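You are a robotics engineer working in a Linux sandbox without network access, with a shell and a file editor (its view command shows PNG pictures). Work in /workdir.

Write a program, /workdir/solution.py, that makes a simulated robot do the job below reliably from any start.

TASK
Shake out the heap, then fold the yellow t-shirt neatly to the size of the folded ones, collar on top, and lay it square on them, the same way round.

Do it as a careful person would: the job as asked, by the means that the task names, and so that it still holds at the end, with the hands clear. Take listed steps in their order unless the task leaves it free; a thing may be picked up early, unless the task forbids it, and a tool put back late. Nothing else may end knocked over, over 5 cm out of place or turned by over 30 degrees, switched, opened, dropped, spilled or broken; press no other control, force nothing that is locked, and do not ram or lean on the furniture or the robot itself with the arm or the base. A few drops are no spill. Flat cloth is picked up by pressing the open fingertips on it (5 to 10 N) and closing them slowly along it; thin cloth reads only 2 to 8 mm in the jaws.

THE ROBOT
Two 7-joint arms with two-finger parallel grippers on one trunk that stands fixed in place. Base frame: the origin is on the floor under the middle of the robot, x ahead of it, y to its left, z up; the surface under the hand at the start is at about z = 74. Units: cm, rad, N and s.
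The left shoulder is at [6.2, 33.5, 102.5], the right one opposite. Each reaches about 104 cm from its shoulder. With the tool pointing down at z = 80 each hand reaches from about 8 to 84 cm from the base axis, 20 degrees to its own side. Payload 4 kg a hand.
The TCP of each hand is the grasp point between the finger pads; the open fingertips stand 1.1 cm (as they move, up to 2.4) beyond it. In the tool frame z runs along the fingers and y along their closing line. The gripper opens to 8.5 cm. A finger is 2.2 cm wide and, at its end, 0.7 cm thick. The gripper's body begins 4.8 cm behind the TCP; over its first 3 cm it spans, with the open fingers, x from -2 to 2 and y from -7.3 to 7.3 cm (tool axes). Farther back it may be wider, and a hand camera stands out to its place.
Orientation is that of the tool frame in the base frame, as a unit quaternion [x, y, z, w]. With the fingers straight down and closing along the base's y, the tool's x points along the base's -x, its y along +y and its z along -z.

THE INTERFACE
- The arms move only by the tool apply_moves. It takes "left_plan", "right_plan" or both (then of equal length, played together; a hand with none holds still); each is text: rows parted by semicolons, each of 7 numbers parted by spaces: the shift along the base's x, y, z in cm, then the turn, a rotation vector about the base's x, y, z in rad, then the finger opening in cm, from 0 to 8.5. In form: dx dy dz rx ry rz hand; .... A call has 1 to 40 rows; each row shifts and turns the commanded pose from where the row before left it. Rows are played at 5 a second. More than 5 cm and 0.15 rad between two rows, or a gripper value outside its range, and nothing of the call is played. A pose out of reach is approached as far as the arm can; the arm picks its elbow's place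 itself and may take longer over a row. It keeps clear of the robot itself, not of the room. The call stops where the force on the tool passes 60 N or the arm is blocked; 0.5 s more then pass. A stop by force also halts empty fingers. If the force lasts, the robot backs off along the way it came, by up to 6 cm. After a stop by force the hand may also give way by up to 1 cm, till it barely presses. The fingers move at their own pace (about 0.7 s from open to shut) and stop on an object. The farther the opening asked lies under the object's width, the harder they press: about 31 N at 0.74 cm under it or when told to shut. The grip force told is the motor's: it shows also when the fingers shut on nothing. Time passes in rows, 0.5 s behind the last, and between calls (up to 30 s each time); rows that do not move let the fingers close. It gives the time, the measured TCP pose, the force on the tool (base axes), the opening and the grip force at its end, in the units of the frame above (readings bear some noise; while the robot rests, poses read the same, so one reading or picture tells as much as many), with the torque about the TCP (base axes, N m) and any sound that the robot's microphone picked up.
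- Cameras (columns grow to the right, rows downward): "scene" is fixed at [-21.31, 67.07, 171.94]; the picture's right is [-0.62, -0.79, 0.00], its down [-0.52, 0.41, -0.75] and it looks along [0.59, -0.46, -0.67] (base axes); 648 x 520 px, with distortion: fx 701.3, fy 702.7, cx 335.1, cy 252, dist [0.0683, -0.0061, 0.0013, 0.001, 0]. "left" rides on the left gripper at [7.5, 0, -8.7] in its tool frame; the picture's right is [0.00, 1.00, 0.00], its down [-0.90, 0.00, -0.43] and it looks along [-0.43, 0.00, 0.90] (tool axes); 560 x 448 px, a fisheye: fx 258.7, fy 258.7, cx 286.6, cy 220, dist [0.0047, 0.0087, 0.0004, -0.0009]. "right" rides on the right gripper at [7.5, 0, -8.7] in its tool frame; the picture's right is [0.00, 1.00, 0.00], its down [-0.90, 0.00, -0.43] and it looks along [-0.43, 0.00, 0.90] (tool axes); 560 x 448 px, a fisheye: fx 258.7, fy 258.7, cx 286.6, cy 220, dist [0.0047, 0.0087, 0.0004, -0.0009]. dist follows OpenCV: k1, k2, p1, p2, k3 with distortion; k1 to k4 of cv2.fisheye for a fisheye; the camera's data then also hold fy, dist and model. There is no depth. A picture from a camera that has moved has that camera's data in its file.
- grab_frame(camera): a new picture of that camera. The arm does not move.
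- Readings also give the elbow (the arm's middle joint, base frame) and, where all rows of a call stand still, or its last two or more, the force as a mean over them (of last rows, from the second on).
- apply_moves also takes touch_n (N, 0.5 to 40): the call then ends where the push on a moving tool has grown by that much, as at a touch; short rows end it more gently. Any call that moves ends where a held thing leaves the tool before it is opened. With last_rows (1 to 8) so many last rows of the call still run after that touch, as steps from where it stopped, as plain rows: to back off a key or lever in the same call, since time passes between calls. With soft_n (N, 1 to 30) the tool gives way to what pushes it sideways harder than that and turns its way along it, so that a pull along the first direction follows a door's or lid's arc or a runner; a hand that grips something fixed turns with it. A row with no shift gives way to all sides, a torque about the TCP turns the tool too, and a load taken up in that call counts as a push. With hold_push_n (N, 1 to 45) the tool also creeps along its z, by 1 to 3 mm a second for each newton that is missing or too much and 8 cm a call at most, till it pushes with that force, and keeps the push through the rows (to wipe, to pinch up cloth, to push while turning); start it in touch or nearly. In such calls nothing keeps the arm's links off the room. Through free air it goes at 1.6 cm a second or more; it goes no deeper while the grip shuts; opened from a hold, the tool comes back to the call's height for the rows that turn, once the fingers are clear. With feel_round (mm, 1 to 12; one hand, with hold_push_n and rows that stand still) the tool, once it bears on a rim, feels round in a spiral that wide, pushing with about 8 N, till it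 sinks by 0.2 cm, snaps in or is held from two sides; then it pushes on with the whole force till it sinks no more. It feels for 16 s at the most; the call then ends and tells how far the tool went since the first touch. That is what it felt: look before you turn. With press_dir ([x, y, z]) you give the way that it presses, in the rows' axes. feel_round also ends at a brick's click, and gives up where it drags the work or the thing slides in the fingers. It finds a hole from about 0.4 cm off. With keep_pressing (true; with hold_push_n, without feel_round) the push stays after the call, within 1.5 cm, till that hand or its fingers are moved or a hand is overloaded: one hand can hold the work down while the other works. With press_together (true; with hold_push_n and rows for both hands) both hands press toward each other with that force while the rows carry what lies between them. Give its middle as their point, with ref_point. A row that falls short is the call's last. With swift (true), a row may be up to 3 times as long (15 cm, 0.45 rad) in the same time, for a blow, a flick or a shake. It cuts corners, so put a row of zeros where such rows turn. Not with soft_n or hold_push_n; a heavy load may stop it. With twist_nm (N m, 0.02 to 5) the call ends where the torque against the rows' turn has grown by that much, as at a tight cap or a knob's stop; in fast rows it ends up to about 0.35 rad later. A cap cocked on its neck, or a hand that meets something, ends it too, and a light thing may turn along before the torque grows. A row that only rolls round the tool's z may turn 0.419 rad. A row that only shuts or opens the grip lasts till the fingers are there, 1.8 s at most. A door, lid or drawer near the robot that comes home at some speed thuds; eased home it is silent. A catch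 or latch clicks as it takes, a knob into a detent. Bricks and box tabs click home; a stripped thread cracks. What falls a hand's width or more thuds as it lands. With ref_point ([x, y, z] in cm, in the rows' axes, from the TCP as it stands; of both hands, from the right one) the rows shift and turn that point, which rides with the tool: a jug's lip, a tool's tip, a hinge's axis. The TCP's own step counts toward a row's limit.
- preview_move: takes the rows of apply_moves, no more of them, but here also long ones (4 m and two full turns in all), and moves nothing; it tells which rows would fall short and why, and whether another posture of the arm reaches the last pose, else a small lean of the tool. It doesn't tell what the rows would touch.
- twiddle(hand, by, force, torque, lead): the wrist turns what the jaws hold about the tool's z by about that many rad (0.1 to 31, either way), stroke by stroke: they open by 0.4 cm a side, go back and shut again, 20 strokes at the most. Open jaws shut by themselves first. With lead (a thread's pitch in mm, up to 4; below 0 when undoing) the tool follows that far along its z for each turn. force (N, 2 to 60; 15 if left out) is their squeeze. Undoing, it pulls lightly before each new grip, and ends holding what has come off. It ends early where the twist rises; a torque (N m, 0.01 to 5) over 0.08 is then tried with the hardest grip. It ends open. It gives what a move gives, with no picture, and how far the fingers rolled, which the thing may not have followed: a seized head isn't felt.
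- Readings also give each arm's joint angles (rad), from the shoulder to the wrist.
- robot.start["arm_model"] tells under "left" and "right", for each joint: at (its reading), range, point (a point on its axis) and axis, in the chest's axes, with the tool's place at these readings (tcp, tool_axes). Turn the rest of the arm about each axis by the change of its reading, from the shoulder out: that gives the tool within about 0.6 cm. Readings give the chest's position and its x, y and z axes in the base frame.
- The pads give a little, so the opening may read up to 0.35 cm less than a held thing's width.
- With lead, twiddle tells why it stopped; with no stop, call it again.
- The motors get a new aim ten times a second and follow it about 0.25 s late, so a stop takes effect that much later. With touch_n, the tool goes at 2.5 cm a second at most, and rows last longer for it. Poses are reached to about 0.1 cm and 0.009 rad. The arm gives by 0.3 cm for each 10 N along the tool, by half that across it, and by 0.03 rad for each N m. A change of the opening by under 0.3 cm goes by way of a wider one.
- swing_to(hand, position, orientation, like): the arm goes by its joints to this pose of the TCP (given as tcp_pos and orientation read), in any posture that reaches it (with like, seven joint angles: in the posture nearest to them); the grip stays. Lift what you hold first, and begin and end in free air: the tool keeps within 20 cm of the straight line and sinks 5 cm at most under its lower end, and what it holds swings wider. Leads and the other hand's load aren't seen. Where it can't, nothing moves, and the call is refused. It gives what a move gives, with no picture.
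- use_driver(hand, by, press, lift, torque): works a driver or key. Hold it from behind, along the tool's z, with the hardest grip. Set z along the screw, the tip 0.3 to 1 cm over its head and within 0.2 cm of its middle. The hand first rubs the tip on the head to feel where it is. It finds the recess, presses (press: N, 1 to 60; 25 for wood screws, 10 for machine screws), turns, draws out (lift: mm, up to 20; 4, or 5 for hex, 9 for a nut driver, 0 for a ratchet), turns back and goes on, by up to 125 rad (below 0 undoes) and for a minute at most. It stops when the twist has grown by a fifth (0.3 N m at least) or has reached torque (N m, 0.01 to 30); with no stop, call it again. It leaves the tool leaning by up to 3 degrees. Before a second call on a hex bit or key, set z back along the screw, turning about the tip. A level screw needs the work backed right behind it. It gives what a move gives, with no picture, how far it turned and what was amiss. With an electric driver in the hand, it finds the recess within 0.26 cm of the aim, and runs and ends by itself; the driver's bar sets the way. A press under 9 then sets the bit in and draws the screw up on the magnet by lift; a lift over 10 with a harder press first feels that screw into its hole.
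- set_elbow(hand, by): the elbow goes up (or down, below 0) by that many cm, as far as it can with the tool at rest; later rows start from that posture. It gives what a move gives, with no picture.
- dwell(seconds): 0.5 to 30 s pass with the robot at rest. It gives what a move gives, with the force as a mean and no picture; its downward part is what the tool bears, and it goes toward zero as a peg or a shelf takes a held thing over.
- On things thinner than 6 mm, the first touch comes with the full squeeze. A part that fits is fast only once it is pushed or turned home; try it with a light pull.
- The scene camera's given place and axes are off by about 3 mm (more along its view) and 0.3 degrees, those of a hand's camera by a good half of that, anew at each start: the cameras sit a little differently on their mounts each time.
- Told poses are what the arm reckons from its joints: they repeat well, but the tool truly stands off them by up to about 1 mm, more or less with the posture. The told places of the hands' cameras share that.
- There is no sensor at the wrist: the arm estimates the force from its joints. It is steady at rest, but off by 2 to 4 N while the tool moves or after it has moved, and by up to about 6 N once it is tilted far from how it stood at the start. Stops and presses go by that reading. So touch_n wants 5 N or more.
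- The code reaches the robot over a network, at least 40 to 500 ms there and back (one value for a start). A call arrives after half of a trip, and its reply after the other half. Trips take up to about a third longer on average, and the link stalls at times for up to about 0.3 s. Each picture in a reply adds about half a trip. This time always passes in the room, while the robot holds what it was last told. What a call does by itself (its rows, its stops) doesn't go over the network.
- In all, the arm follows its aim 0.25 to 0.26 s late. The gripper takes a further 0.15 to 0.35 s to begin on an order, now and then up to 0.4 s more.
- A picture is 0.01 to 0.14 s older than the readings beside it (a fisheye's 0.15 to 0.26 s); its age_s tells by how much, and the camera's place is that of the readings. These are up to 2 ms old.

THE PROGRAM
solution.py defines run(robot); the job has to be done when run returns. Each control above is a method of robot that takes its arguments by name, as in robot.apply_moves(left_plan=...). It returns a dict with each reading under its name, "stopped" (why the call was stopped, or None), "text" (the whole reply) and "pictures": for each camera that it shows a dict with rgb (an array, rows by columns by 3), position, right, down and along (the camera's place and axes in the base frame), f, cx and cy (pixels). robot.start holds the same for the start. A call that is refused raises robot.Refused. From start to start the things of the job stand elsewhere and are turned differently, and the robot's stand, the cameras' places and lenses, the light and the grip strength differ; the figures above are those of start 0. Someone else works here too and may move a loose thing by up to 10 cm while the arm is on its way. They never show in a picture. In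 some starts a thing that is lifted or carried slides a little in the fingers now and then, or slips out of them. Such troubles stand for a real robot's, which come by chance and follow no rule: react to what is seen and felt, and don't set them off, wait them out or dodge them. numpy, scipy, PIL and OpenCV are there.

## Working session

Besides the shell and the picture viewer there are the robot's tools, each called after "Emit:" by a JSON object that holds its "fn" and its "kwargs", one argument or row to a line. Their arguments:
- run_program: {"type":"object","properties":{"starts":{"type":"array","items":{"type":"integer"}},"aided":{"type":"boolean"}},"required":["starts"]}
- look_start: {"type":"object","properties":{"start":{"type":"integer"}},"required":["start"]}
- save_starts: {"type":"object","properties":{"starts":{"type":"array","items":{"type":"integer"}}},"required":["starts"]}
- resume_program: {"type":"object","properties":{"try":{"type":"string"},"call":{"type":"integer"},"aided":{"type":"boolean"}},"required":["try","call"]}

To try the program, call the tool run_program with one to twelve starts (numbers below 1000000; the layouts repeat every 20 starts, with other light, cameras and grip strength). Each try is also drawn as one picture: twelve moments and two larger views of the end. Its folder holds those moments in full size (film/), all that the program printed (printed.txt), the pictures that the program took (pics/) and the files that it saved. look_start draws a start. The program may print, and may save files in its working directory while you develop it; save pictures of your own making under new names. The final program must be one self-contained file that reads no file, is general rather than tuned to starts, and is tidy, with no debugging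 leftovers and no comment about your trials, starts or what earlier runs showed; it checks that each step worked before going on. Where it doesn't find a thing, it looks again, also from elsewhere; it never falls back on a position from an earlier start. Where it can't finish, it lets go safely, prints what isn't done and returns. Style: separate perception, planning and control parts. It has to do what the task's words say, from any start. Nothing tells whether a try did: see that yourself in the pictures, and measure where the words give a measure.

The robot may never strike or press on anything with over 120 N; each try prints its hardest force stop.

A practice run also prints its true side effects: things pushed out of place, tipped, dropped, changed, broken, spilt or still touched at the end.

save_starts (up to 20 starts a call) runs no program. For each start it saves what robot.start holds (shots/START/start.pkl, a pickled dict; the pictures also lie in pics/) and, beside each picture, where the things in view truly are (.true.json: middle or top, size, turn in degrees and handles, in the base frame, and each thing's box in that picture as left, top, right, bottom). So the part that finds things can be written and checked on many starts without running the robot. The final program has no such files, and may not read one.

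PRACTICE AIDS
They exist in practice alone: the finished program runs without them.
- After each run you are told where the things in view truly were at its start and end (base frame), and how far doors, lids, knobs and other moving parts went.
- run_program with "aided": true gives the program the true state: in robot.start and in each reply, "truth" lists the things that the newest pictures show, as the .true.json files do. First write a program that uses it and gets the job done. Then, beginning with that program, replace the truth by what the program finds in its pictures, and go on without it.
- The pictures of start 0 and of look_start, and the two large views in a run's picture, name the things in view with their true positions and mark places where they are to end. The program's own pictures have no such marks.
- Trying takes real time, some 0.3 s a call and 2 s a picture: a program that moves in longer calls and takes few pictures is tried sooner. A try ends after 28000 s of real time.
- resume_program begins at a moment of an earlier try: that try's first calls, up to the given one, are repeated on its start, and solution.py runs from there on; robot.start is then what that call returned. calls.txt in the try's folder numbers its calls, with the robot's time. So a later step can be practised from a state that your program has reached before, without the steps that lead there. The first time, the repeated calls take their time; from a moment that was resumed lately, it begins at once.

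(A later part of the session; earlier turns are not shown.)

```bash
cd /workdir; ls; ls dev runs | head -100; cat dev/sol.py
```

```text
dev
pics
runs
shots
solution.py
start0
dev:
__pycache__
core.py
ctl.py
geo.py
harness.py
kin.py
mont.py
sol.py

runs:
002_start2
003_start1
003_start2
003_start6
004_start0
004_start10
004_start14
004_start17
004_start2
004_start20
004_start22
004_start23
004_start25
004_start3
004_start30
004_start5
005_start0
005_start10
005_start14
005_start17
005_start2
005_start20
005_start22
005_start23
005_start25
005_start3
005_start30
005_start5
"""Shake out a crumpled t-shirt, fold it and lay it on the pile of folded ones.

Units are cm, N and degrees; positions are in the robot's base frame.
"""
import itertools
import math
from dataclasses import dataclass, field, replace

import cv2
import numpy as np
from scipy.optimize import least_squares
from scipy.spatial.transform import Rotation

OPT = {}
HANDS = ('left', 'right')
SIDE = {'left': 1, 'right': -1}
TABLE = 74.0


def note(*a):
    pass


# ------------------------------------------------------------------ geometry

def unit(v):
    return np.asarray(v, float) / max(np.linalg.norm(v), 1e-9)


def heading(degrees):
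    return np.array([math.cos(math.radians(degrees)), math.sin(math.radians(degrees))])


def bearing(v):
    return math.degrees(math.atan2(v[1], v[0]))


def perp(v):
    return np.array([-v[1], v[0]])


def nearest_angle(angle, to, period=360):
    return angle + period * round((to - angle) / period)


@dataclass
class Frame:
    """Plane coordinates on a garment: u across it, v from the collar towards the hem."""
    origin: np.ndarray
    angle: float

    @property
    def v(self):
        return heading(self.angle)

    @property
    def u(self):
        return perp(self.v)

    def world(self, uv):
        uv = np.asarray(uv, float)
        return self.origin + uv[..., :1] * self.u + uv[..., 1:] * self.v

    def local(self, xy):
        offset = np.asarray(xy) - self.origin
        return np.stack([offset @ self.u, offset @ self.v], -1)


# ---------------------------------------------------------------- perception

PX = 5                                   # pixels per cm in the views from above
X_RANGE, Y_RANGE = (14, 86), (-56, 66)


def to_xy(row, col):
    return np.stack([X_RANGE[1] - (np.asarray(row) + 0.5) / PX,
                     Y_RANGE[1] - (np.asarray(col) + 0.5) / PX], -1)


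def to_pixel(xy):
    xy = np.asarray(xy, float)
    return np.stack([(Y_RANGE[1] - xy[..., 1]) * PX - 0.5, (X_RANGE[1] - xy[..., 0]) * PX - 0.5], -1)


GRID = to_xy(*np.mgrid[:(X_RANGE[1] - X_RANGE[0]) * PX, :(Y_RANGE[1] - Y_RANGE[0]) * PX])

BODY_HALF, SHIRT_LENGTH = 14.3, 39.0
HALF_OUTLINE = [(0, 0.9), (5, 0), (11.7, 4.7), (22, 11), (18, 16), (BODY_HALF, 16), (BODY_HALF, SHIRT_LENGTH)]
SHIRT_OUTLINE = np.array(HALF_OUTLINE + [(-u, v) for u, v in HALF_OUTLINE[:0:-1]])


def project(picture, points):
    """Pixels of base-frame points in a hand camera's fisheye picture."""
    offset = points - picture['position']
    x, y, z = (offset @ np.asarray(picture[axis]) for axis in ('right', 'down', 'along'))
    radius = np.hypot(x, y) + 1e-9
    angle = np.arctan2(radius, z)
    scale = angle * np.polyval([*picture['dist'][3::-1], 1.0], angle ** 2) / radius
    pixels = np.stack([x * scale * picture['f'] + picture['cx'], y * scale * picture['fy'] + picture['cy']], -1)
    pixels[angle > 1.1] = -10
    return pixels.astype('f4')


def from_above(picture, z, grid=GRID):
    """The picture redrawn as a map of the level plane at height z."""
    pixels = project(picture, np.dstack([grid, np.broadcast_to(z, grid.shape[:2])]))
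    return cv2.remap(picture['rgb'], pixels, None, cv2.INTER_LINEAR)


def disc(radius):
    return cv2.getStructuringElement(cv2.MORPH_ELLIPSE, (2 * radius + 1, 2 * radius + 1))


def contours(mask):
    return cv2.findContours(mask.astype('u1'), cv2.RETR_EXTERNAL, cv2.CHAIN_APPROX_NONE)[0]


def largest_patch(mask):
    patch = np.zeros(mask.shape, 'u1')
    if mask.any():
        cv2.drawContours(patch, [max(contours(mask), key=cv2.contourArea)], -1, 1, -1)
    return patch > 0


def outline_of(mask):
    points = max(contours(mask), key=len)[:, 0]
    return to_xy(points[:, 1], points[:, 0])


def sample(image, xy):
    pixels = to_pixel(xy).reshape(1, -1, 2).astype('f4')
    return cv2.remap(image.astype('f4'), pixels, None, cv2.INTER_LINEAR)[0].reshape(np.shape(xy)[:-1])


def classify(view):
    """Masks of yellow cloth and of the red print; colours are taken relative to the mat's."""
    red, green, blue = np.moveaxis(cv2.GaussianBlur(view, (0, 0), 0.8).astype('f4') + 4, -1, 0)
    warm, cool = np.log(red / green), np.log(blue / green)
    mat = (green > 70) & (warm < -0.05) & (cool < 0.03)
    warm, cool = warm - np.median(warm[mat]), cool - np.median(cool[mat])
    yellow = (warm - cool > 0.4) & (cool < -0.15) & (warm > 0.06) & (red > 35)
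    glaring = (green > 240) & (red > 0.94 * green) & (np.minimum(red, green) - blue > 25)
    return yellow | glaring, (warm > 0.62) & (cool > -0.3) & (red > 70)


def shirt_mask(view):
    yellow, red = classify(view)
    mask = cv2.morphologyEx((yellow & (GRID[..., 0] > 21.3)).astype('u1'), cv2.MORPH_OPEN, disc(1))
    mask |= red & (cv2.dilate(mask, disc(10)) > 0)
    return largest_patch(cv2.morphologyEx(mask, cv2.MORPH_CLOSE, disc(2))), red


class Sight:
    """The shirt as both hand cameras see it from above."""

    def __init__(self, pictures, z):
        self.pictures = pictures
        self.views = [from_above(picture, z) for picture in pictures]
        masks, reds = zip(*map(shirt_mask, self.views))
        self.mask = largest_patch(np.all(masks, 0))
        self.area = self.mask.sum() / PX ** 2
        self.print_area = max((red & mask).sum() for red, mask in zip(reds, masks)) / PX ** 2
        self.points = GRID[self.mask]
        self.outline = outline_of(self.mask) if self.area else self.points


def best_placement(mask, shapes):
    """Frame at which weighted polygons (u, v) cover the mask best, and the cover's weight in cm^2."""
    scale, half = 2, 60
    small = cv2.resize(mask.astype('f4'), None, fx=scale / PX, fy=scale / PX, interpolation=cv2.INTER_AREA)
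    small = cv2.copyMakeBorder(small, half, half, half, half, cv2.BORDER_CONSTANT)
    middle = np.array([0, shapes[0][0][:, 1].mean()])
    best, best_score = None, -np.inf
    for angle in range(0, 360, 3):
        frame = Frame(np.zeros(2), angle)
        kernel = np.zeros((2 * half + 1, 2 * half + 1), 'f4')
        for polygon, weight in shapes:
            corners = half - frame.world(polygon - middle)[:, ::-1] * scale
            cv2.fillPoly(kernel, [np.round(corners * 16).astype('i4')], weight, shift=4)
        _, score, _, (col, row) = cv2.minMaxLoc(cv2.matchTemplate(small, kernel, cv2.TM_CCORR))
        if score > best_score:
            centre = np.array([X_RANGE[1] - (row + 0.5) / scale, Y_RANGE[1] - (col + 0.5) / scale])
            best, best_score = Frame(centre - frame.world(middle), angle), score
    return best, best_score / scale ** 2


def rectangle(u0, u1, v0, v1):
    return np.array([(u0, v0), (u1, v0), (u1, v1), (u0, v1)], float)


def find_hem(sight):
    """Frame at the middle of the hem, and which share of the lower body's edge lies in place."""
    w = BODY_HALF
    frame, _ = best_placement(sight.mask, [(rectangle(-w - 2.5, w + 2.5, -17, 2.5), -1.0),
                                           (rectangle(-w, w, -17, 0), 1.0),
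                                           (rectangle(-w + 2.5, w - 2.5, -17, -2.5), 0.05)])
    edge = [(u, 0) for u in np.arange(-w, w, 0.5)] + [(s * w, -v) for s in (1, -1) for v in np.arange(0, 17, 0.5)]
    gaps = np.linalg.norm(frame.world(edge)[:, None] - sight.outline, axis=2).min(1)
    return frame, np.mean(gaps < 1.3)


def find_flat_shirt(sight):
    """Frame at the top of the collar, and the overlap of the mask with a flat shirt there."""
    frame, _ = best_placement(sight.mask, [(SHIRT_OUTLINE, 1.0)])
    for _ in range(3):
        u, v = frame.local(sight.outline).T
        sides = [(abs(u - s * BODY_HALF) < 2.5) & (v > 19) & (v < 34) for s in (1, -1)]
        collar = (abs(u) < 7) & (v < 15)
        if min(on.sum() for on in (*sides, collar)) < 30:
            break
        slope, offset = np.mean([np.polyfit(v[on], u[on], 1) for on in sides], 0)
        frame = Frame(frame.world([offset, np.percentile(v[collar], 8)]), frame.angle + math.degrees(math.atan(slope)))
    ideal = np.zeros(sight.mask.shape, 'u1')
    cv2.fillPoly(ideal, [np.round(to_pixel(frame.world(SHIRT_OUTLINE))).astype('i4')], 1)
    return frame, (sight.mask & (ideal > 0)).sum() / (sight.mask | (ideal > 0)).sum()


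def find_box(outline, angle, span=12):
    """The rectangle that follows an outline best: a frame at its middle, and its width and length."""
    fits = []
    for turn in np.arange(angle - span, angle + span + 0.1, 0.5):
        frame = Frame(np.zeros(2), turn)
        points = frame.local(outline)
        edges = np.r_[np.percentile(points, 8, 0), np.percentile(points, 92, 0)]
        for _ in range(3):
            gaps = np.abs(np.tile(points, 2) - edges)
            for i in np.unique(gaps.argmin(1)):
                edges[i] = np.median(points[gaps.argmin(1) == i, i % 2])
        box = Frame(frame.world((edges[:2] + edges[2:]) / 2), turn)
        fits.append((np.minimum(gaps.min(1), 1.0).mean(), box, edges[2:] - edges[:2]))
    return min(fits, key=lambda fit: fit[0])[1:]


@dataclass
class Corner:
    point: np.ndarray
    outward: np.ndarray
    bluntness: float                     # share of a disc around it that is cloth


def find_corners(sight, radius=4.0):
    """Where the outline juts out, sharpest first."""
    kernel = disc(int(radius * PX)).astype('f4')
    cover = sample(cv2.filter2D(sight.mask.astype('f4'), -1, kernel / kernel.sum()), sight.outline)
    corners = []
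    for i in np.argsort(cover):
        point = sight.outline[i]
        if cover[i] < 0.46 and all(np.linalg.norm(point - other.point) > 6 for other in corners):
            near = sight.points[np.linalg.norm(sight.points - point, axis=1) < radius]
            corners.append(Corner(point, unit(point - near.mean(0)), cover[i]))
    return corners


# ------------------------------------------------------------------ planning

def finger_reach(opening):
    """How far the fingertips stand beyond the TCP; they swing out as they close."""
    return math.sqrt(5.715 ** 2 - (opening / 2 - 0.5) ** 2) - 3.21


TIP = finger_reach(0)
UPPER_ARM, FOREARM, HAND_LENGTH = 42.1, 31.4, 33.4
SHOULDER = {hand: np.array([6.2, 33.3 * SIDE[hand], 102.5]) for hand in HANDS}


@dataclass
class Pose:
    """Place of the shut fingertips, the hand's turn about the vertical, and the way the fingers lean."""
    tip: np.ndarray
    yaw: float
    lean: np.ndarray = (0.0, 0.0)

    def __post_init__(self):
        self.tip, self.lean = np.array(self.tip, float), np.array(self.lean, float)

    def axes(self):
        tilt = cv2.Rodrigues(np.radians([self.lean[1], -self.lean[0], 0.0]))[0]
        c, s = heading(self.yaw)
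        return tilt @ np.array([[-c, -s, 0], [-s, c, 0], [0, 0, -1]])

    def tcp(self):
        return self.tip - TIP * self.axes()[:, 2]

    def shifted(self, xy=(0, 0), z=0.0):
        return replace(self, tip=self.tip + [*xy, z])

    def towards(self, other, share):
        return Pose(self.tip + share * (other.tip - self.tip), self.yaw + share * (other.yaw - self.yaw),
                    self.lean + share * (other.lean - self.lean))


def middle_yaw(hand, xy):
    """The yaw at which the wrist can roll equally far both ways."""
    return bearing(np.asarray(xy)[:2] - SHOULDER[hand][:2]) - 180


# Balls that fill a hand: place in the tool's axes from the fingertips, and radius.
HAND_BALLS = np.array([(0, 0, -2, 1.5), (0, 3, -7.5, 3), (0, -3, -7.5, 3), (0, 0, -13, 4.5), (0, 0, -20, 4.5),
                       (0, 0, -27, 4.5), (7.5, 0, -11, 3), (6, 0, -19, 3.5)])


def arm_shape(hand, pose):
    """Balls (x, y, z, radius) along an arm with its elbow up, and how far it is beyond its limits."""
    axes, shoulder = pose.axes(), SHOULDER[hand]
    wrist = pose.tip - HAND_LENGTH * axes[:, 2]
    span = np.linalg.norm(wrist - shoulder)
    along = (wrist - shoulder) / span
    inner = min((UPPER_ARM ** 2 - FOREARM ** 2 + span ** 2) / (2 * span), UPPER_ARM)
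    elbow = shoulder + inner * along + math.sqrt(UPPER_ARM ** 2 - inner ** 2) * unit([0, 0, 1] - along[2] * along)
    bend = math.degrees(math.acos(np.clip(unit(wrist - elbow) @ axes[:, 2], -1, 1)))
    forearm = np.c_[np.linspace(elbow, wrist, 6), np.full(6, 9.5)]
    forearm[-1, 3] = 6.5
    balls = np.c_[pose.tip + HAND_BALLS[:, :3] @ axes.T, HAND_BALLS[:, 3]]
    roll = abs(pose.yaw - middle_yaw(hand, wrist))
    excess = [span - 68, 30 - span, (bend - 102) / 3, (roll - 140) / 5, TABLE + 2 - (balls[1:, 2] - balls[1:, 3]).min()]
    return np.vstack([balls, forearm]), np.maximum(excess, 0)


def strain(poses):
    """Terms that are zero while the poses are well within reach and the arms well apart."""
    balls, terms = zip(*(arm_shape(hand, pose) for hand, pose in poses.items()))
    terms = list(terms)
    if len(balls) == 2:
        a, b = balls
        gaps = np.linalg.norm(a[:, None, :3] - b[:, :3], axis=2) - a[:, None, 3] - b[:, 3]
        terms.append([0.7 * np.linalg.norm(np.maximum(5 - gaps, 0))])
    return np.concatenate(terms)


def eased(poses, level=False):
    """The poses with the hands leant as little as reach and clearance ask for, and the strain left.

    With level, a hand only leans about its closing line, so that both fingertips touch down together.
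    """
    ways = {hand: heading(pose.yaw)[None] if level else np.eye(2) for hand, pose in poses.items()}

    def leant(amounts):
        return {hand: replace(pose, lean=pose.lean + amount @ ways[hand])
                for (hand, pose), amount in zip(poses.items(), np.split(amounts, len(poses)))}

    start = np.zeros(sum(map(len, ways.values())))
    if not strain(poses).any():
        return poses, 0.0
    fit = least_squares(lambda amounts: np.r_[strain(leant(amounts)), amounts / 18], start,
                        x_scale=10.0, diff_step=None, ftol=1e-3, max_nfev=25)
    return leant(fit.x), float(np.linalg.norm(fit.fun))


@dataclass
class Grasp:
    """A pinch: the point between the open fingers, their closing line, and how the hand slides as they shut."""
    point: np.ndarray
    closing: np.ndarray
    opening: float = 3.0
    slide: float = 0.0


def edge_grasp(point, outward, bite=2.2, opening=3.0):
    """One finger stands just outside an edge, the other bite cm inside it."""
    return Grasp(point + (opening / 2 - bite) * outward, outward, opening, -0.9)


def corner_grasp(corner, turn=0):
    return Grasp(corner.point - 1.6 * corner.outward, heading(bearing(corner.outward) + turn), 4.0, 0.0)


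def grasp_poses(grasps, turn=0.0):
    """Least strained poses for the grasps, with room for the wrists to turn on by so much."""
    options = []
    for flips in itertools.product((0, 180), repeat=len(grasps)):
        poses = {}
        for (hand, grasp), flip in zip(grasps.items(), flips):
            yaw = nearest_angle(bearing(grasp.closing) - 90 + flip, middle_yaw(hand, grasp.point) - turn / 2)
            poses[hand] = Pose([*grasp.point, TABLE], yaw)
        poses, cost = eased(poses, level=True)
        for hand, pose in poses.items():
            roll = pose.yaw - middle_yaw(hand, pose.tip)
            cost += (max(abs(roll), abs(roll + turn)) / 130) ** 4
        options.append((cost, poses))
    return min(options, key=lambda option: option[0])


def pair_poses(start, middle, direction, span, z, lean=(0, 0)):
    """Both hands span apart about a middle, the left one in that direction; the wrists turn along."""
    turn = direction - nearest_angle(bearing(start['left'].tip - start['right'].tip), 90)
    return {hand: Pose([*(middle + SIDE[hand] * span / 2 * heading(direction)), z], start[hand].yaw + turn, lean)
            for hand in HANDS}


# ------------------------------------------------------------------- control

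class Setback(Exception):
    """A step didn't work; the hands have to let go and look again."""


class Arms:
    def __init__(self, robot):
        self.robot, self.reading = robot, robot.start
        self.grip = {hand: min(8.5, max(0.0, self.reading[hand + '_opening'])) for hand in HANDS}

    def pose(self, hand):
        axes = Rotation.from_quat(self.reading[hand + '_orientation']).as_matrix()
        tip = self.reading[hand + '_tcp_pos'] + TIP * axes[:, 2]
        lean = unit(axes[:2, 2]) * math.degrees(math.acos(np.clip(-axes[2, 2], -1, 1)))
        yaw = -bearing(Pose(tip, 0, lean).axes().T @ axes[:, 0])
        roll = -SIDE[hand] * math.degrees(self.reading[hand + '_joint angles'][6])
        return Pose(tip, nearest_angle(yaw, middle_yaw(hand, tip) + roll), lean)

    def poses(self, hands=HANDS):
        return {hand: self.pose(hand) for hand in hands}

    def play(self, rows, **options):
        plans = {hand + '_plan': '; '.join(' '.join(f'{value:.4f}' for value in row) for row in plan)
                 for hand, plan in rows.items()}
        self.reading = self.robot.apply_moves(**plans, **options)
        self.grip.update({hand: plan[-1][6] for hand, plan in rows.items()})
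        return self.reading['stopped']

    def follow(self, path, step=4.8, grip=None, **options):
        """Move through a list of {hand: pose}; step is the length of a row."""
        if step > 5:
            options['swift'] = True
        turn = 17 if step > 5 else 8
        chain = [self.poses(path[0])]
        for goal in path:
            start = chain[-1]
            count = max(max(np.linalg.norm(goal[h].tcp() - start[h].tcp()) / step,
                            math.hypot(goal[h].yaw - start[h].yaw, *(goal[h].lean - start[h].lean)) / turn) for h in goal)
            count = max(1, math.ceil(count))
            chain += [{h: start[h].towards(goal[h], (i + 1) / count) for h in goal} for i in range(count)]
        rows = {hand: [[*(b[hand].tcp() - a[hand].tcp()),
                        *Rotation.from_matrix(b[hand].axes() @ a[hand].axes().T).as_rotvec(),
                        self.grip[hand] if grip is None else grip] for a, b in zip(chain, chain[1:])]
                for hand in path[0]}
        for first in range(0, len(chain) - 1, 40):
            if self.play({hand: plan[first:first + 40] for hand, plan in rows.items()}, **options):
                break
        return max(np.linalg.norm(self.pose(hand).tip - goal.tip) for hand, goal in path[-1].items())

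    def move(self, path, tolerance=1.5, **options):
        miss = self.follow(path, **options)
        if miss > tolerance:
            raise Setback(f'the arms stopped {miss:.0f} cm short: {self.reading["stopped"]}')

    def holds(self, hand):
        return self.reading[hand + '_opening'] > 0.08

    def check_hold(self, hands):
        if not all(map(self.holds, hands)):
            raise Setback('the cloth is not in the fingers')

    def pinch(self, grasps, poses, thickness=0.2):
        """Press the open fingertips on the cloth and shut them along it."""
        def above(height):
            return {hand: pose.shifted(z=height + thickness + finger_reach(grasps[hand].opening) - TIP
                                       + 1.1 * math.sin(math.radians(np.linalg.norm(pose.lean))))
                    for hand, pose in poses.items()}

        opening = max(grasp.opening for grasp in grasps.values())
        self.move([above(13)], step=11, grip=opening)
        self.move([above(0.5)], step=3.5)
        self.play({hand: [[0, 0, 0, 0, 0, 0, opening]] * 4 for hand in grasps}, hold_push_n=7)
        rows = {}
        for hand, grasp in grasps.items():
            widths = np.linspace(opening, 0, 4)
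            sideways = [0.25, -0.25, 0.0] if abs(grasp.slide) < 0.6 else [0, 0, 0]
            sink = np.clip((7 - self.reading[hand + '_force'][2]) * 0.03, -0.2, 0.2)
            rows[hand] = [[*(grasp.slide / 3 * grasp.closing + wiggle * perp(grasp.closing)),
                           finger_reach(b) - finger_reach(a) - sink * (a == opening), 0, 0, 0, b]
                          for a, b, wiggle in zip(widths, widths[1:], sideways)] + [[0] * 7]
        self.play(rows)

    def let_go(self, hands, away=(0, 0), opening=3.0, rise=11.0):
        self.play({hand: [[0, 0, 0.2, 0, 0, 0, opening]] + [[0, 0, 0, 0, 0, 0, opening]] * 2 for hand in hands})
        poses = self.poses(hands)
        self.follow([{hand: pose.shifted(away, z) for hand, pose in poses.items()} for z in (0.8, rise)])

    def shake(self, hands, stroke, times=2):
        there, back = [*stroke, 0, 0, 0, 0], [*-np.asarray(stroke), 0, 0, 0, 0]
        self.play({hand: [there, back, [0] * 7] * times for hand in hands}, swift=True)

    def look(self, centre=(46, 16), height=44.0, z=TABLE + 0.4):
        poses = {hand: Pose([centre[0] + 2, centre[1] + 14 * SIDE[hand], TABLE + height], -180) for hand in HANDS}
        poses = eased(poses)[0]
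        now = self.poses()
        halfway = eased({hand: now[hand].towards(poses[hand], 0.5) for hand in HANDS})[0]
        self.move([halfway, poses], step=11, grip=8.5)
        return Sight([self.robot.grab_frame(camera=hand)['pictures'][hand] for hand in HANDS], z)


# ----------------------------------------------------------------------- job

def ease_path(path):
    return [eased(poses)[0] for poses in path]


def by_side(first, second):
    """Share two things with a point between the hands."""
    return dict(zip(HANDS, sorted((first, second), key=lambda thing: -thing.point @ heading(100))))


def hang_by_one(arms, corner):
    """Lift the shirt by one corner, shake it and draw it out along the table."""
    hand = 'left' if corner.point[1] > 8 else 'right'
    grasps = {hand: corner_grasp(corner)}
    other = HANDS[hand == 'left']
    arms.move([{other: Pose([40, 45 * SIDE[other] + 5, 112], -180)}], step=11)
    arms.pinch(grasps, grasp_poses(grasps)[1], thickness=0.8)
    yaw = arms.pose(hand).yaw
    start, end = ([46, -2], [46, 42]) if hand == 'left' else ([42, 34], [46, -3])
    arms.move(ease_path([{hand: Pose([*corner.point, 100], yaw)}, {hand: Pose([44, 15, 128], yaw)}]), tolerance=4)
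    arms.check_hold([hand])
    arms.shake([hand], (0, 0, -13))
    arms.move(ease_path([{hand: Pose([*start, 123], yaw)}, {hand: Pose([*(np.add(start, end) / 2), 99], yaw)},
                         {hand: Pose([*end, 76], yaw)}]), tolerance=4)
    arms.let_go([hand], opening=4)


def hang_by_two(arms, corners):
    """Lift the shirt by two corners, stretch and shake it, and draw it out towards the robot."""
    direction = nearest_angle(bearing(corners['left'].point - corners['right'].point), 90)
    options = []
    for turns in itertools.product((0, 90), repeat=2):
        grasps = {hand: corner_grasp(corners[hand], turn) for hand, turn in zip(HANDS, turns)}
        cost, poses = grasp_poses(grasps, 95 - direction)
        options.append((cost + 0.3 * np.count_nonzero(turns), grasps, poses))
    cost, grasps, poses = min(options, key=lambda option: option[0])
    note('two', cost)
    arms.pinch(grasps, poses, thickness=0.5)
    start = arms.poses()
    middle, span = (start['left'].tip + start['right'].tip)[:2] / 2, np.linalg.norm(start['left'].tip - start['right'].tip)
    centre = np.array([48, 17])
    arms.move(ease_path([pair_poses(start, middle, direction, span - 1, 90),
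                         pair_poses(start, (middle + centre) / 2, (direction + 95) / 2, span - 1, 108),
                         pair_poses(start, centre, 95, span - 1, 119)]), tolerance=4)
    arms.check_hold(HANDS)
    wide = {hand: pose.shifted(SIDE[hand] * max(47 - span, 2) / 2 * heading(95)) for hand, pose in arms.poses().items()}
    arms.follow([wide], step=1.0, touch_n=5)
    span = np.linalg.norm(arms.pose('left').tip - arms.pose('right').tip) - 2.5
    note('span', span + 2.5)
    arms.move(ease_path([pair_poses(start, centre, 95, span, 119)]), tolerance=4)
    arms.shake(HANDS, (0, 0, -12))
    arms.check_hold(HANDS)
    arms.move(ease_path([pair_poses(start, np.array([x, 17]), 95, span, z) for x, z in ((66, 113), (49, 95), (31, 76))]),
              tolerance=4)
    arms.let_go(HANDS, opening=4)
    return Frame(np.array([31, 17]), 5)


def lay_by_hem(arms, sight, hem, face_up):
    """Lift the shirt by the corners of its hem and lay it on its face, the hem to the right."""
    local = hem.local(sight.outline)
    grasps = []
    for s in (1, -1):
        u, v = local[np.argmax(local @ [s, 1] - 100 * (np.linalg.norm(local - [s * BODY_HALF, 0], axis=1) > 5))]
        if OPT.get('hem', 0) == 0:
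            grasps.append(edge_grasp(hem.world([u, v - 1.3]), s * hem.u, OPT.get('bite', 2.2)))
        else:
            grasps.append(edge_grasp(hem.world([u - s * 1.3, v]), hem.v, OPT.get('bite', 2.2)))
    grasps = by_side(*grasps)
    direction = nearest_angle(bearing(grasps['left'].point - grasps['right'].point), 90)
    left_on_u = (grasps['left'].point - hem.origin) @ hem.u > 0
    final = 0 if left_on_u != face_up else 180
    cost, poses = grasp_poses(grasps, final - direction)
    note('hem', cost, direction, final)
    arms.pinch(grasps, poses)
    start = arms.poses()
    middle, span = (start['left'].tip + start['right'].tip)[:2] / 2, np.linalg.norm(start['left'].tip - start['right'].tip)
    over = np.array([45, 33])
    lift = [pair_poses(start, middle + share * (over - middle), direction + turn * (final - direction), span, z)
            for share, turn, z in ((0.15, 0, 90), (0.4, 0.1, 108), (0.6, 0.4, 117), (0.8, 0.7, 118), (1, 1, 118))]
    arms.move(ease_path(lift), tolerance=4)
    arms.check_hold(HANDS)
    arms.shake(HANDS, (0, 0, -6), 1)
    lay = [pair_poses(start, np.array([45, y]), final, span, z) for y, z in ((36, 115), (23, 102), (10, 88), (2, 79), (-3, 75))]
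    arms.move(ease_path(lay), tolerance=2)
    arms.check_hold(HANDS)
    arms.let_go(HANDS, away=(0, -1.5))


def recover(arms):
    holding = [hand for hand in HANDS if arms.grip[hand] == 0 and arms.holds(hand)]
    if holding:
        poses = arms.poses(holding)
        arms.follow(ease_path([{hand: pose.shifted(z=min(0, 80 - pose.tip[2])) for hand, pose in poses.items()}]))
    arms.let_go(HANDS, opening=5)


def spread(arms, rounds=7):
    held = None
    for step in range(rounds):
        try:
            sight = arms.look()
            corners = find_corners(sight)
            hem, fit = find_hem(sight)
            shirt, overlap = find_flat_shirt(sight)
            note('see', round(sight.area), 'print', sight.print_area, 'hem', round(fit, 2), 'flat', round(overlap, 2), shirt)
            face_up = sight.print_area > 2
            if overlap > 0.85 and not face_up and abs(nearest_angle(shirt.angle, -90) + 90) < 8:
                return sight, shirt
            length = max(np.linalg.norm(a.point - b.point) for a in corners for b in corners)
            if fit > 0.75:
                lay_by_hem(arms, sight, hem, face_up)
                held = None
            elif length < 28:
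                hang_by_one(arms, corners[0])
                held = None
            else:
                pairs = [(a, b) for a, b in itertools.combinations(corners, 2) if np.linalg.norm(a.point - b.point) > 18]

                def merit(pair):
                    depth = [held.local(corner.point)[1] for corner in pair] if held else [0, 0]
                    return (np.linalg.norm(pair[0].point - pair[1].point) * (0.3 if held else 1) + 0.8 * max(depth)
                            - 60 * (pair[0].bluntness + pair[1].bluntness))
                held = hang_by_two(arms, by_side(*max(pairs, key=merit)))
        except Setback as setback:
            note('setback', setback)
            recover(arms)
    return arms.look(), None
```

```bash
cd /workdir; cat dev/harness.py; cat dev/mont.py; cat runs/005_start30/solution.py
```

```text
import sys, os, time, inspect, pickle
import numpy as np, cv2
sys.path.insert(0,'/workdir/dev')
import sol
LOG=open('log.txt','a'); T0=time.time()
def log(*a): print(f'[{time.time()-T0:5.0f}]',*a,file=LOG,flush=True)
sol.note=lambda *a: log('>>>',*a)
np.set_printoptions(precision=1,suppress=True)
START=int(os.getcwd().split('start')[-1].split('_')[0]) if 'start' in os.getcwd() else -1
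class Proxy:
    def __init__(s,r): s.r=r; s.start=r.start; s.Refused=r.Refused; s.n=0; s.truth=r.start.get('truth')
    def __getattr__(s,name):
        def call(**kw):
            l=getattr(s.r,name)(**kw); s.n+=1
            if name=='grab_frame':
                if 'truth' in l: s.truth=l['truth']
                for t in l.get('truth',[]):
                    if 'yellow' in t['name'] and kw['camera']=='left': log('   truth',{k:v for k,v in t.items() if k not in('name','box')})
                return l
            who='/'.join(f.function for f in inspect.stack()[1:6] if f.function not in('play','follow','move','run','<module>','call'))[:34]
            hs=[h for h in sol.HANDS if h+'_plan' in kw] or sol.HANDS
            a=sol.Arms.__new__(sol.Arms); a.reading=l
            d=[]
            if 'left_tcp_pos' in l:
              for h in hs:
                p=a.pose(h); d.append(f"{h[0]}:{p.tip} y{p.yaw:.0f} ln{p.lean.round().astype(int)} F{np.array(l[h+'_force']).round().astype(int)} o{l[h+'_opening']} g{l[h+'_finger_force']:.0f} e{np.array(l[h+'_elbow']).round().astype(int)}")
            log(f"#{s.n} t={l.get('t',0):.1f} {who}",*d,('STOP '+l['stopped']) if l['stopped'] else '')
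            extra=[x for x in l['text'].split('\n') if not x.startswith(('t:','left_','right_','chest','left joints','right joints','stops so far'))]
            if extra and not l['stopped']: log('   TEXT',extra)
            return l
        return call
N=[0]
_init=sol.Sight.__init__
def init(s,pictures,z,*a,**k):
    _init(s,pictures,z,*a,**k)
    pickle.dump((pictures,z),open(f'sight{N[0]:02d}.pkl','wb'))
    c,r=sol.to_pixel(s.points.mean(0) if s.area else [46,16]).astype(int)
    vs=[v.copy() for v in s.views]
    cv2.drawContours(vs[1],sol.contours(s.mask),-1,(255,0,255),1)
    cv2.imwrite(f'top{N[0]:02d}.png',np.hstack([np.pad(v,((200,200),(200,200),(0,0)))[r+70:r+330,c+70:c+330] for v in vs])[...,::-1]); log('sight',N[0]); N[0]+=1
sol.Sight.__init__=init
import cv2, numpy as np, glob, sys, re
def key(f): return [int(x) for x in re.findall(r'\d+',f)]
def tile(f,half=0,size=None,crop=0):
    im=cv2.imread(f)
    if half is not None: w=im.shape[1]//2; im=im[:,half*w:(half+1)*w].copy()
    if crop: im=im[crop:-crop,crop:-crop].copy()
    if size: im=cv2.resize(im,(size,size),interpolation=cv2.INTER_AREA if size<im.shape[0] else cv2.INTER_CUBIC)
    cv2.putText(im,re.search(r'start(\d+)',f)[1]+' '+f.split('/')[-1][3:-4],(3,12),0,0.4,(0,0,255),1); return im
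def mont(pats,cols=6,out='/tmp/a.png',**kw):
    ims=[tile(f,**kw) for p in pats for f in sorted(glob.glob(p),key=key)]
    while len(ims)%cols: ims.append(ims[0]*0)
    cv2.imwrite(out,np.vstack([np.hstack(ims[i:i+cols]) for i in range(0,len(ims),cols)]))
def table(run,sel=slice(None),out='/tmp/a.png',only=None,**kw):
    ds=[d for d in sorted(glob.glob(f'/workdir/runs/{run}*'),key=key) if only is None or key(d)[1] in only]
    cols=[[tile(f,**kw) for f in sorted(glob.glob(d+'/top*.png'))[sel]] for d in ds]; cols=[c for c in cols if c]
    n=max(map(len,cols)); z=cols[0][0]*0
    cv2.imwrite(out,np.hstack([np.vstack(c+[z]*(n-len(c))) for c in cols]))
import sys, os
sys.path.insert(0,'/workdir/dev')
from core import *
STARTS=[0,2,3,5,10,14,17,20,22,23,25,30]
A=np.array
def P(xy,z,yaw,lean=(0,0)): return Pose([*xy,z],yaw,lean)
def edge_grasp(h,edge,out,V,lean=(0,0),turn=0,z=TABLE+.3):
    """V0: across the edge, both fingers move; V1: across, inner finger stays; V2: along the edge"""
    if V==2: p=edge-1.2*out; return P(p,z,easy_yaw(h,p,perp(out),turn),lean),np.zeros(2)
    p=edge-(1.0 if V==0 else 0.7)*out
    return P(p,z,easy_yaw(h,p,out,turn),lean),(-1.5*out if V==1 else np.zeros(2))
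def take(a,G,**kw): a.pinch({h:g[0] for h,g in G.items()},keep={h:g[1] for h,g in G.items()},**kw)
def arc(a,ends,rise,leans=None,n=8):
    paths={}
    for h,e in ends.items():
        s=a.pose(h); r=np.linalg.norm(e[:2]-s.tip[:2])/2; paths[h]=[]
        g=Pose(e,s.yaw,s.lean if leans is None else leans[h])
        for t in np.linspace(0,math.pi,n+1)[1:]:
            paths[h].append(s.towards(g,(1-math.cos(t))/2).shifted(dz=rise*r*math.sin(t)))
    a.follow(paths,tag='arc')
def run(robot):
    a=Arms(robot); st=int(os.getcwd().split('start')[-1]); k=STARTS.index(st); V=k%3; TR=k//3
    pile=[t for t in robot.start['truth'] if 'pink' in t['name']][0]
    a.travel({'left':Pose([45,35,100],-180),'right':Pose([45,-5,100],-180)})
    a.pinch({'left':P([39.5,21],74.6,-180),'right':P([47.8,6.5],74.6,-180)},w=4)
    a.follow({'left':[Pose([52,34,110],-180,(10,0)),Pose([60,36,105],-180,(10,0)),Pose([28,36,75.5],-180)],'right':[Pose([52,-2,110],-180,(10,0)),Pose([60,-4,105],-180,(10,0)),Pose([28,-4,75.5],-180)]})
    a.release(HANDS)
    a.look()
    C=A(a.T['own_corners'])[:,:2]; R,L=sorted(C[:2],key=lambda p:p[1]); u=unit(L-R); n=-perp(u)
    take(a,{'left':edge_grasp('left',L-1.3*u,n,V,turn=90),'right':edge_grasp('right',R+1.3*u,n,V,turn=90)})
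    d=np.linalg.norm(a.pose('left').tip-a.pose('right').tip)/2+(0.8 if V==2 else 0); y0={h:a.pose(h).yaw+90-bearing(u) for h in HANDS}
    def pair(c,ang,z,lean,d=d,y0=y0): return {h:P(A(c)+sg*d*heading(ang),z,y0[h]+ang-90,l) for h,sg,l in zip(HANDS,(1,-1),lean)}
    def go(*ps,**kw): return a.follow({h:[p[h] for p in ps] for h in HANDS},**kw)
    Z=((0,0),(0,0))
    go(pair([48,15],90,115,((15,0),(15,10))),pair([45,20],135,117,((5,-10),(30,30))),pair([44,36],180,116,((0,-10),(35,45))))
    go(pair([44,4],180,82,Z),pair([44,-2],180,76,Z),pair([44,-4.5],180,74.8,Z))
    a.release(HANDS,away={h:(0,-2) for h in HANDS})
    m=a.look(tag='flat'); F,iou=fit_shirt(m); log('fit',F,iou)
    HW=8.6
    for sg in (1,-1):
        Lc=F.local(GRID[m]); O=F.local(outline(m)); out=sg*F.u
        S=Lc[(sg*Lc[:,0]>13)&(Lc[:,1]<24)]; far=S[np.argmax((S-[sg*13,10])@unit([sg,.35]))]; sl=S[np.linalg.norm(S-far,axis=1)<3.5].mean(0)
        hv=np.percentile(Lc[(sg*Lc[:,0]>10),1],99.5)-2
        eu=np.max(sg*O[abs(O[:,1]-hv)<1,0]); su=np.max(sg*O[abs(O[:,1]-sl[1])<.7,0])
        take(a,{'left':edge_grasp('left',F.world([sg*su,sl[1]]),out,V),'right':edge_grasp('right',F.world([sg*eu,hv]),out,V)})
        ends={}
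        for h,e,v in(('left',su,sl[1]),('right',eu,hv)):
            held=e-(2.0 if V<2 else 1.8)
            ends[h]=A([*F.world([sg*(2*HW-held+0.3),v]),TABLE+(1.3 if h=='left' else 1.0)])
        arc(a,ends,0.8)
        a.release(HANDS,away={h:-1.5*out for h in HANDS})
    m=a.look(tag='strip'); B,size=fit_box(m,F.angle); log('strip',B,size)
    O=B.local(outline(m)); top=O[:,1].min(); hem=size[1]/2
    lean={'left':-15*B.u,'right':15*B.u}; SG={'left':1,'right':-1}
    PC=A(pile['centre'][:2]); c=heading(pile['yaw']+90); PZ=78.05
    def onpile(s,z,d,y0,tilt=0): return {h:P(PC+s*c+SG[h]*d*perp(c),z,y0[h],-SG[h]*15*perp(c)+tilt*c) for h in HANDS}
    def carry(hang):
        now={h:a.pose(h) for h in HANDS}; v=now['left'].tip-now['right'].tip; d=np.linalg.norm(v)/2
        y0={h:now[h].yaw+bearing(perp(c))-bearing(v) for h in HANDS}; mid=(now['left'].tip+now['right'].tip)[:2]/2
        up={h:replace(now[h].shifted(*((B.origin-mid)*(.7 if hang<30 else 1.3)),hang+3),lean=now[h].lean+((0,0) if hang<30 else (10,15))) for h in HANDS}
        half={h:P(A([48,2])+SG[h]*d*heading(45),PZ+hang+4,now[h].yaw+45-bearing(v),-SG[h]*15*heading(45)+[10,0]) for h in HANDS}
        go(up,half,tag='lift'); return d,y0
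    turn=90+bearing(c)
    if TR==2:
        take(a,{h:edge_grasp(h,B.world([SG[h]*6.8,top+2.2]),-B.v,min(V,1),lean[h]+(0,0),turn) for h in HANDS})
        d,y0=carry(36); Lh=hem-top-3.5
        go(onpile(11,PZ+Lh+2,d,y0,15),onpile(8,PZ+Lh-1,d,y0,15),onpile(-10,PZ+18,d,y0),onpile(-8,PZ+14,d,y0),onpile(3,PZ+5,d,y0),onpile(6.5,PZ+1.8,d,y0),step=3.5,tag='lay')
        a.release(HANDS,away={h:1.5*c for h in HANDS})
    else:
        take(a,{h:edge_grasp(h,B.world([SG[h]*6.5,hem]),B.v,min(V,1),lean[h]) for h in HANDS})
        arc(a,{h:A([*B.world([SG[h]*6.5,top+4.0]),TABLE+1.6]) for h in HANDS},0.7,leans={h:lean[h]+[0,-SG[h]*12] for h in HANDS})
        a.release(HANDS,away={h:-1.5*B.v for h in HANDS})
        m=a.look(tag='bundle',centre=(45,20),height=32); B,size=fit_box(m,B.angle); log('bundle',B,size)
        O=B.local(outline(m)); top=O[:,1].min(); end=size[1]/2; Ln=end-top
        if TR==0:
            take(a,{h:edge_grasp(h,B.world([SG[h]*6.3,top+2.7]),-B.v,min(V,1),lean[h],turn,z=75) for h in HANDS},w=4)
            d,y0=carry(Ln); r=Ln-4.5
            go(onpile(-12,PZ+r+2,d,y0),*[onpile(-11+(r+1.5)*math.sin(t)**1.3,PZ+1.3+(r-1.5)*math.cos(t)**1.3,d,y0) for t in np.linspace(0,math.pi/2-1e-6,7)],tag='lay')
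            a.release(HANDS,away={h:1.5*c for h in HANDS})
        else:
            if TR==1: take(a,{h:edge_grasp(h,B.world([SG[h]*6.3,end]),B.v,min(V,1),lean[h],turn,z=75) for h in HANDS},w=4)
            else: take(a,{h:edge_grasp(h,B.world([SG[h]*size[0]/2,end-2.5]),SG[h]*B.u,min(V,1),(0,-SG[h]*18),turn,z=75) for h in HANDS},w=3.5)
            d,y0=carry(Ln); r=Ln-2
            go(onpile(12,PZ+r+2,d,y0),*[onpile(11-(r+1)*math.sin(t)**1.3,PZ+1.3+(r-1.5)*math.cos(t)**1.3,d,y0) for t in np.linspace(0,math.pi/2-1e-6,7)],tag='lay')
            a.release(HANDS,away={h:-1.5*c for h in HANDS})
    a.look(centre=PC,z=79,height=34,tag='end')
```

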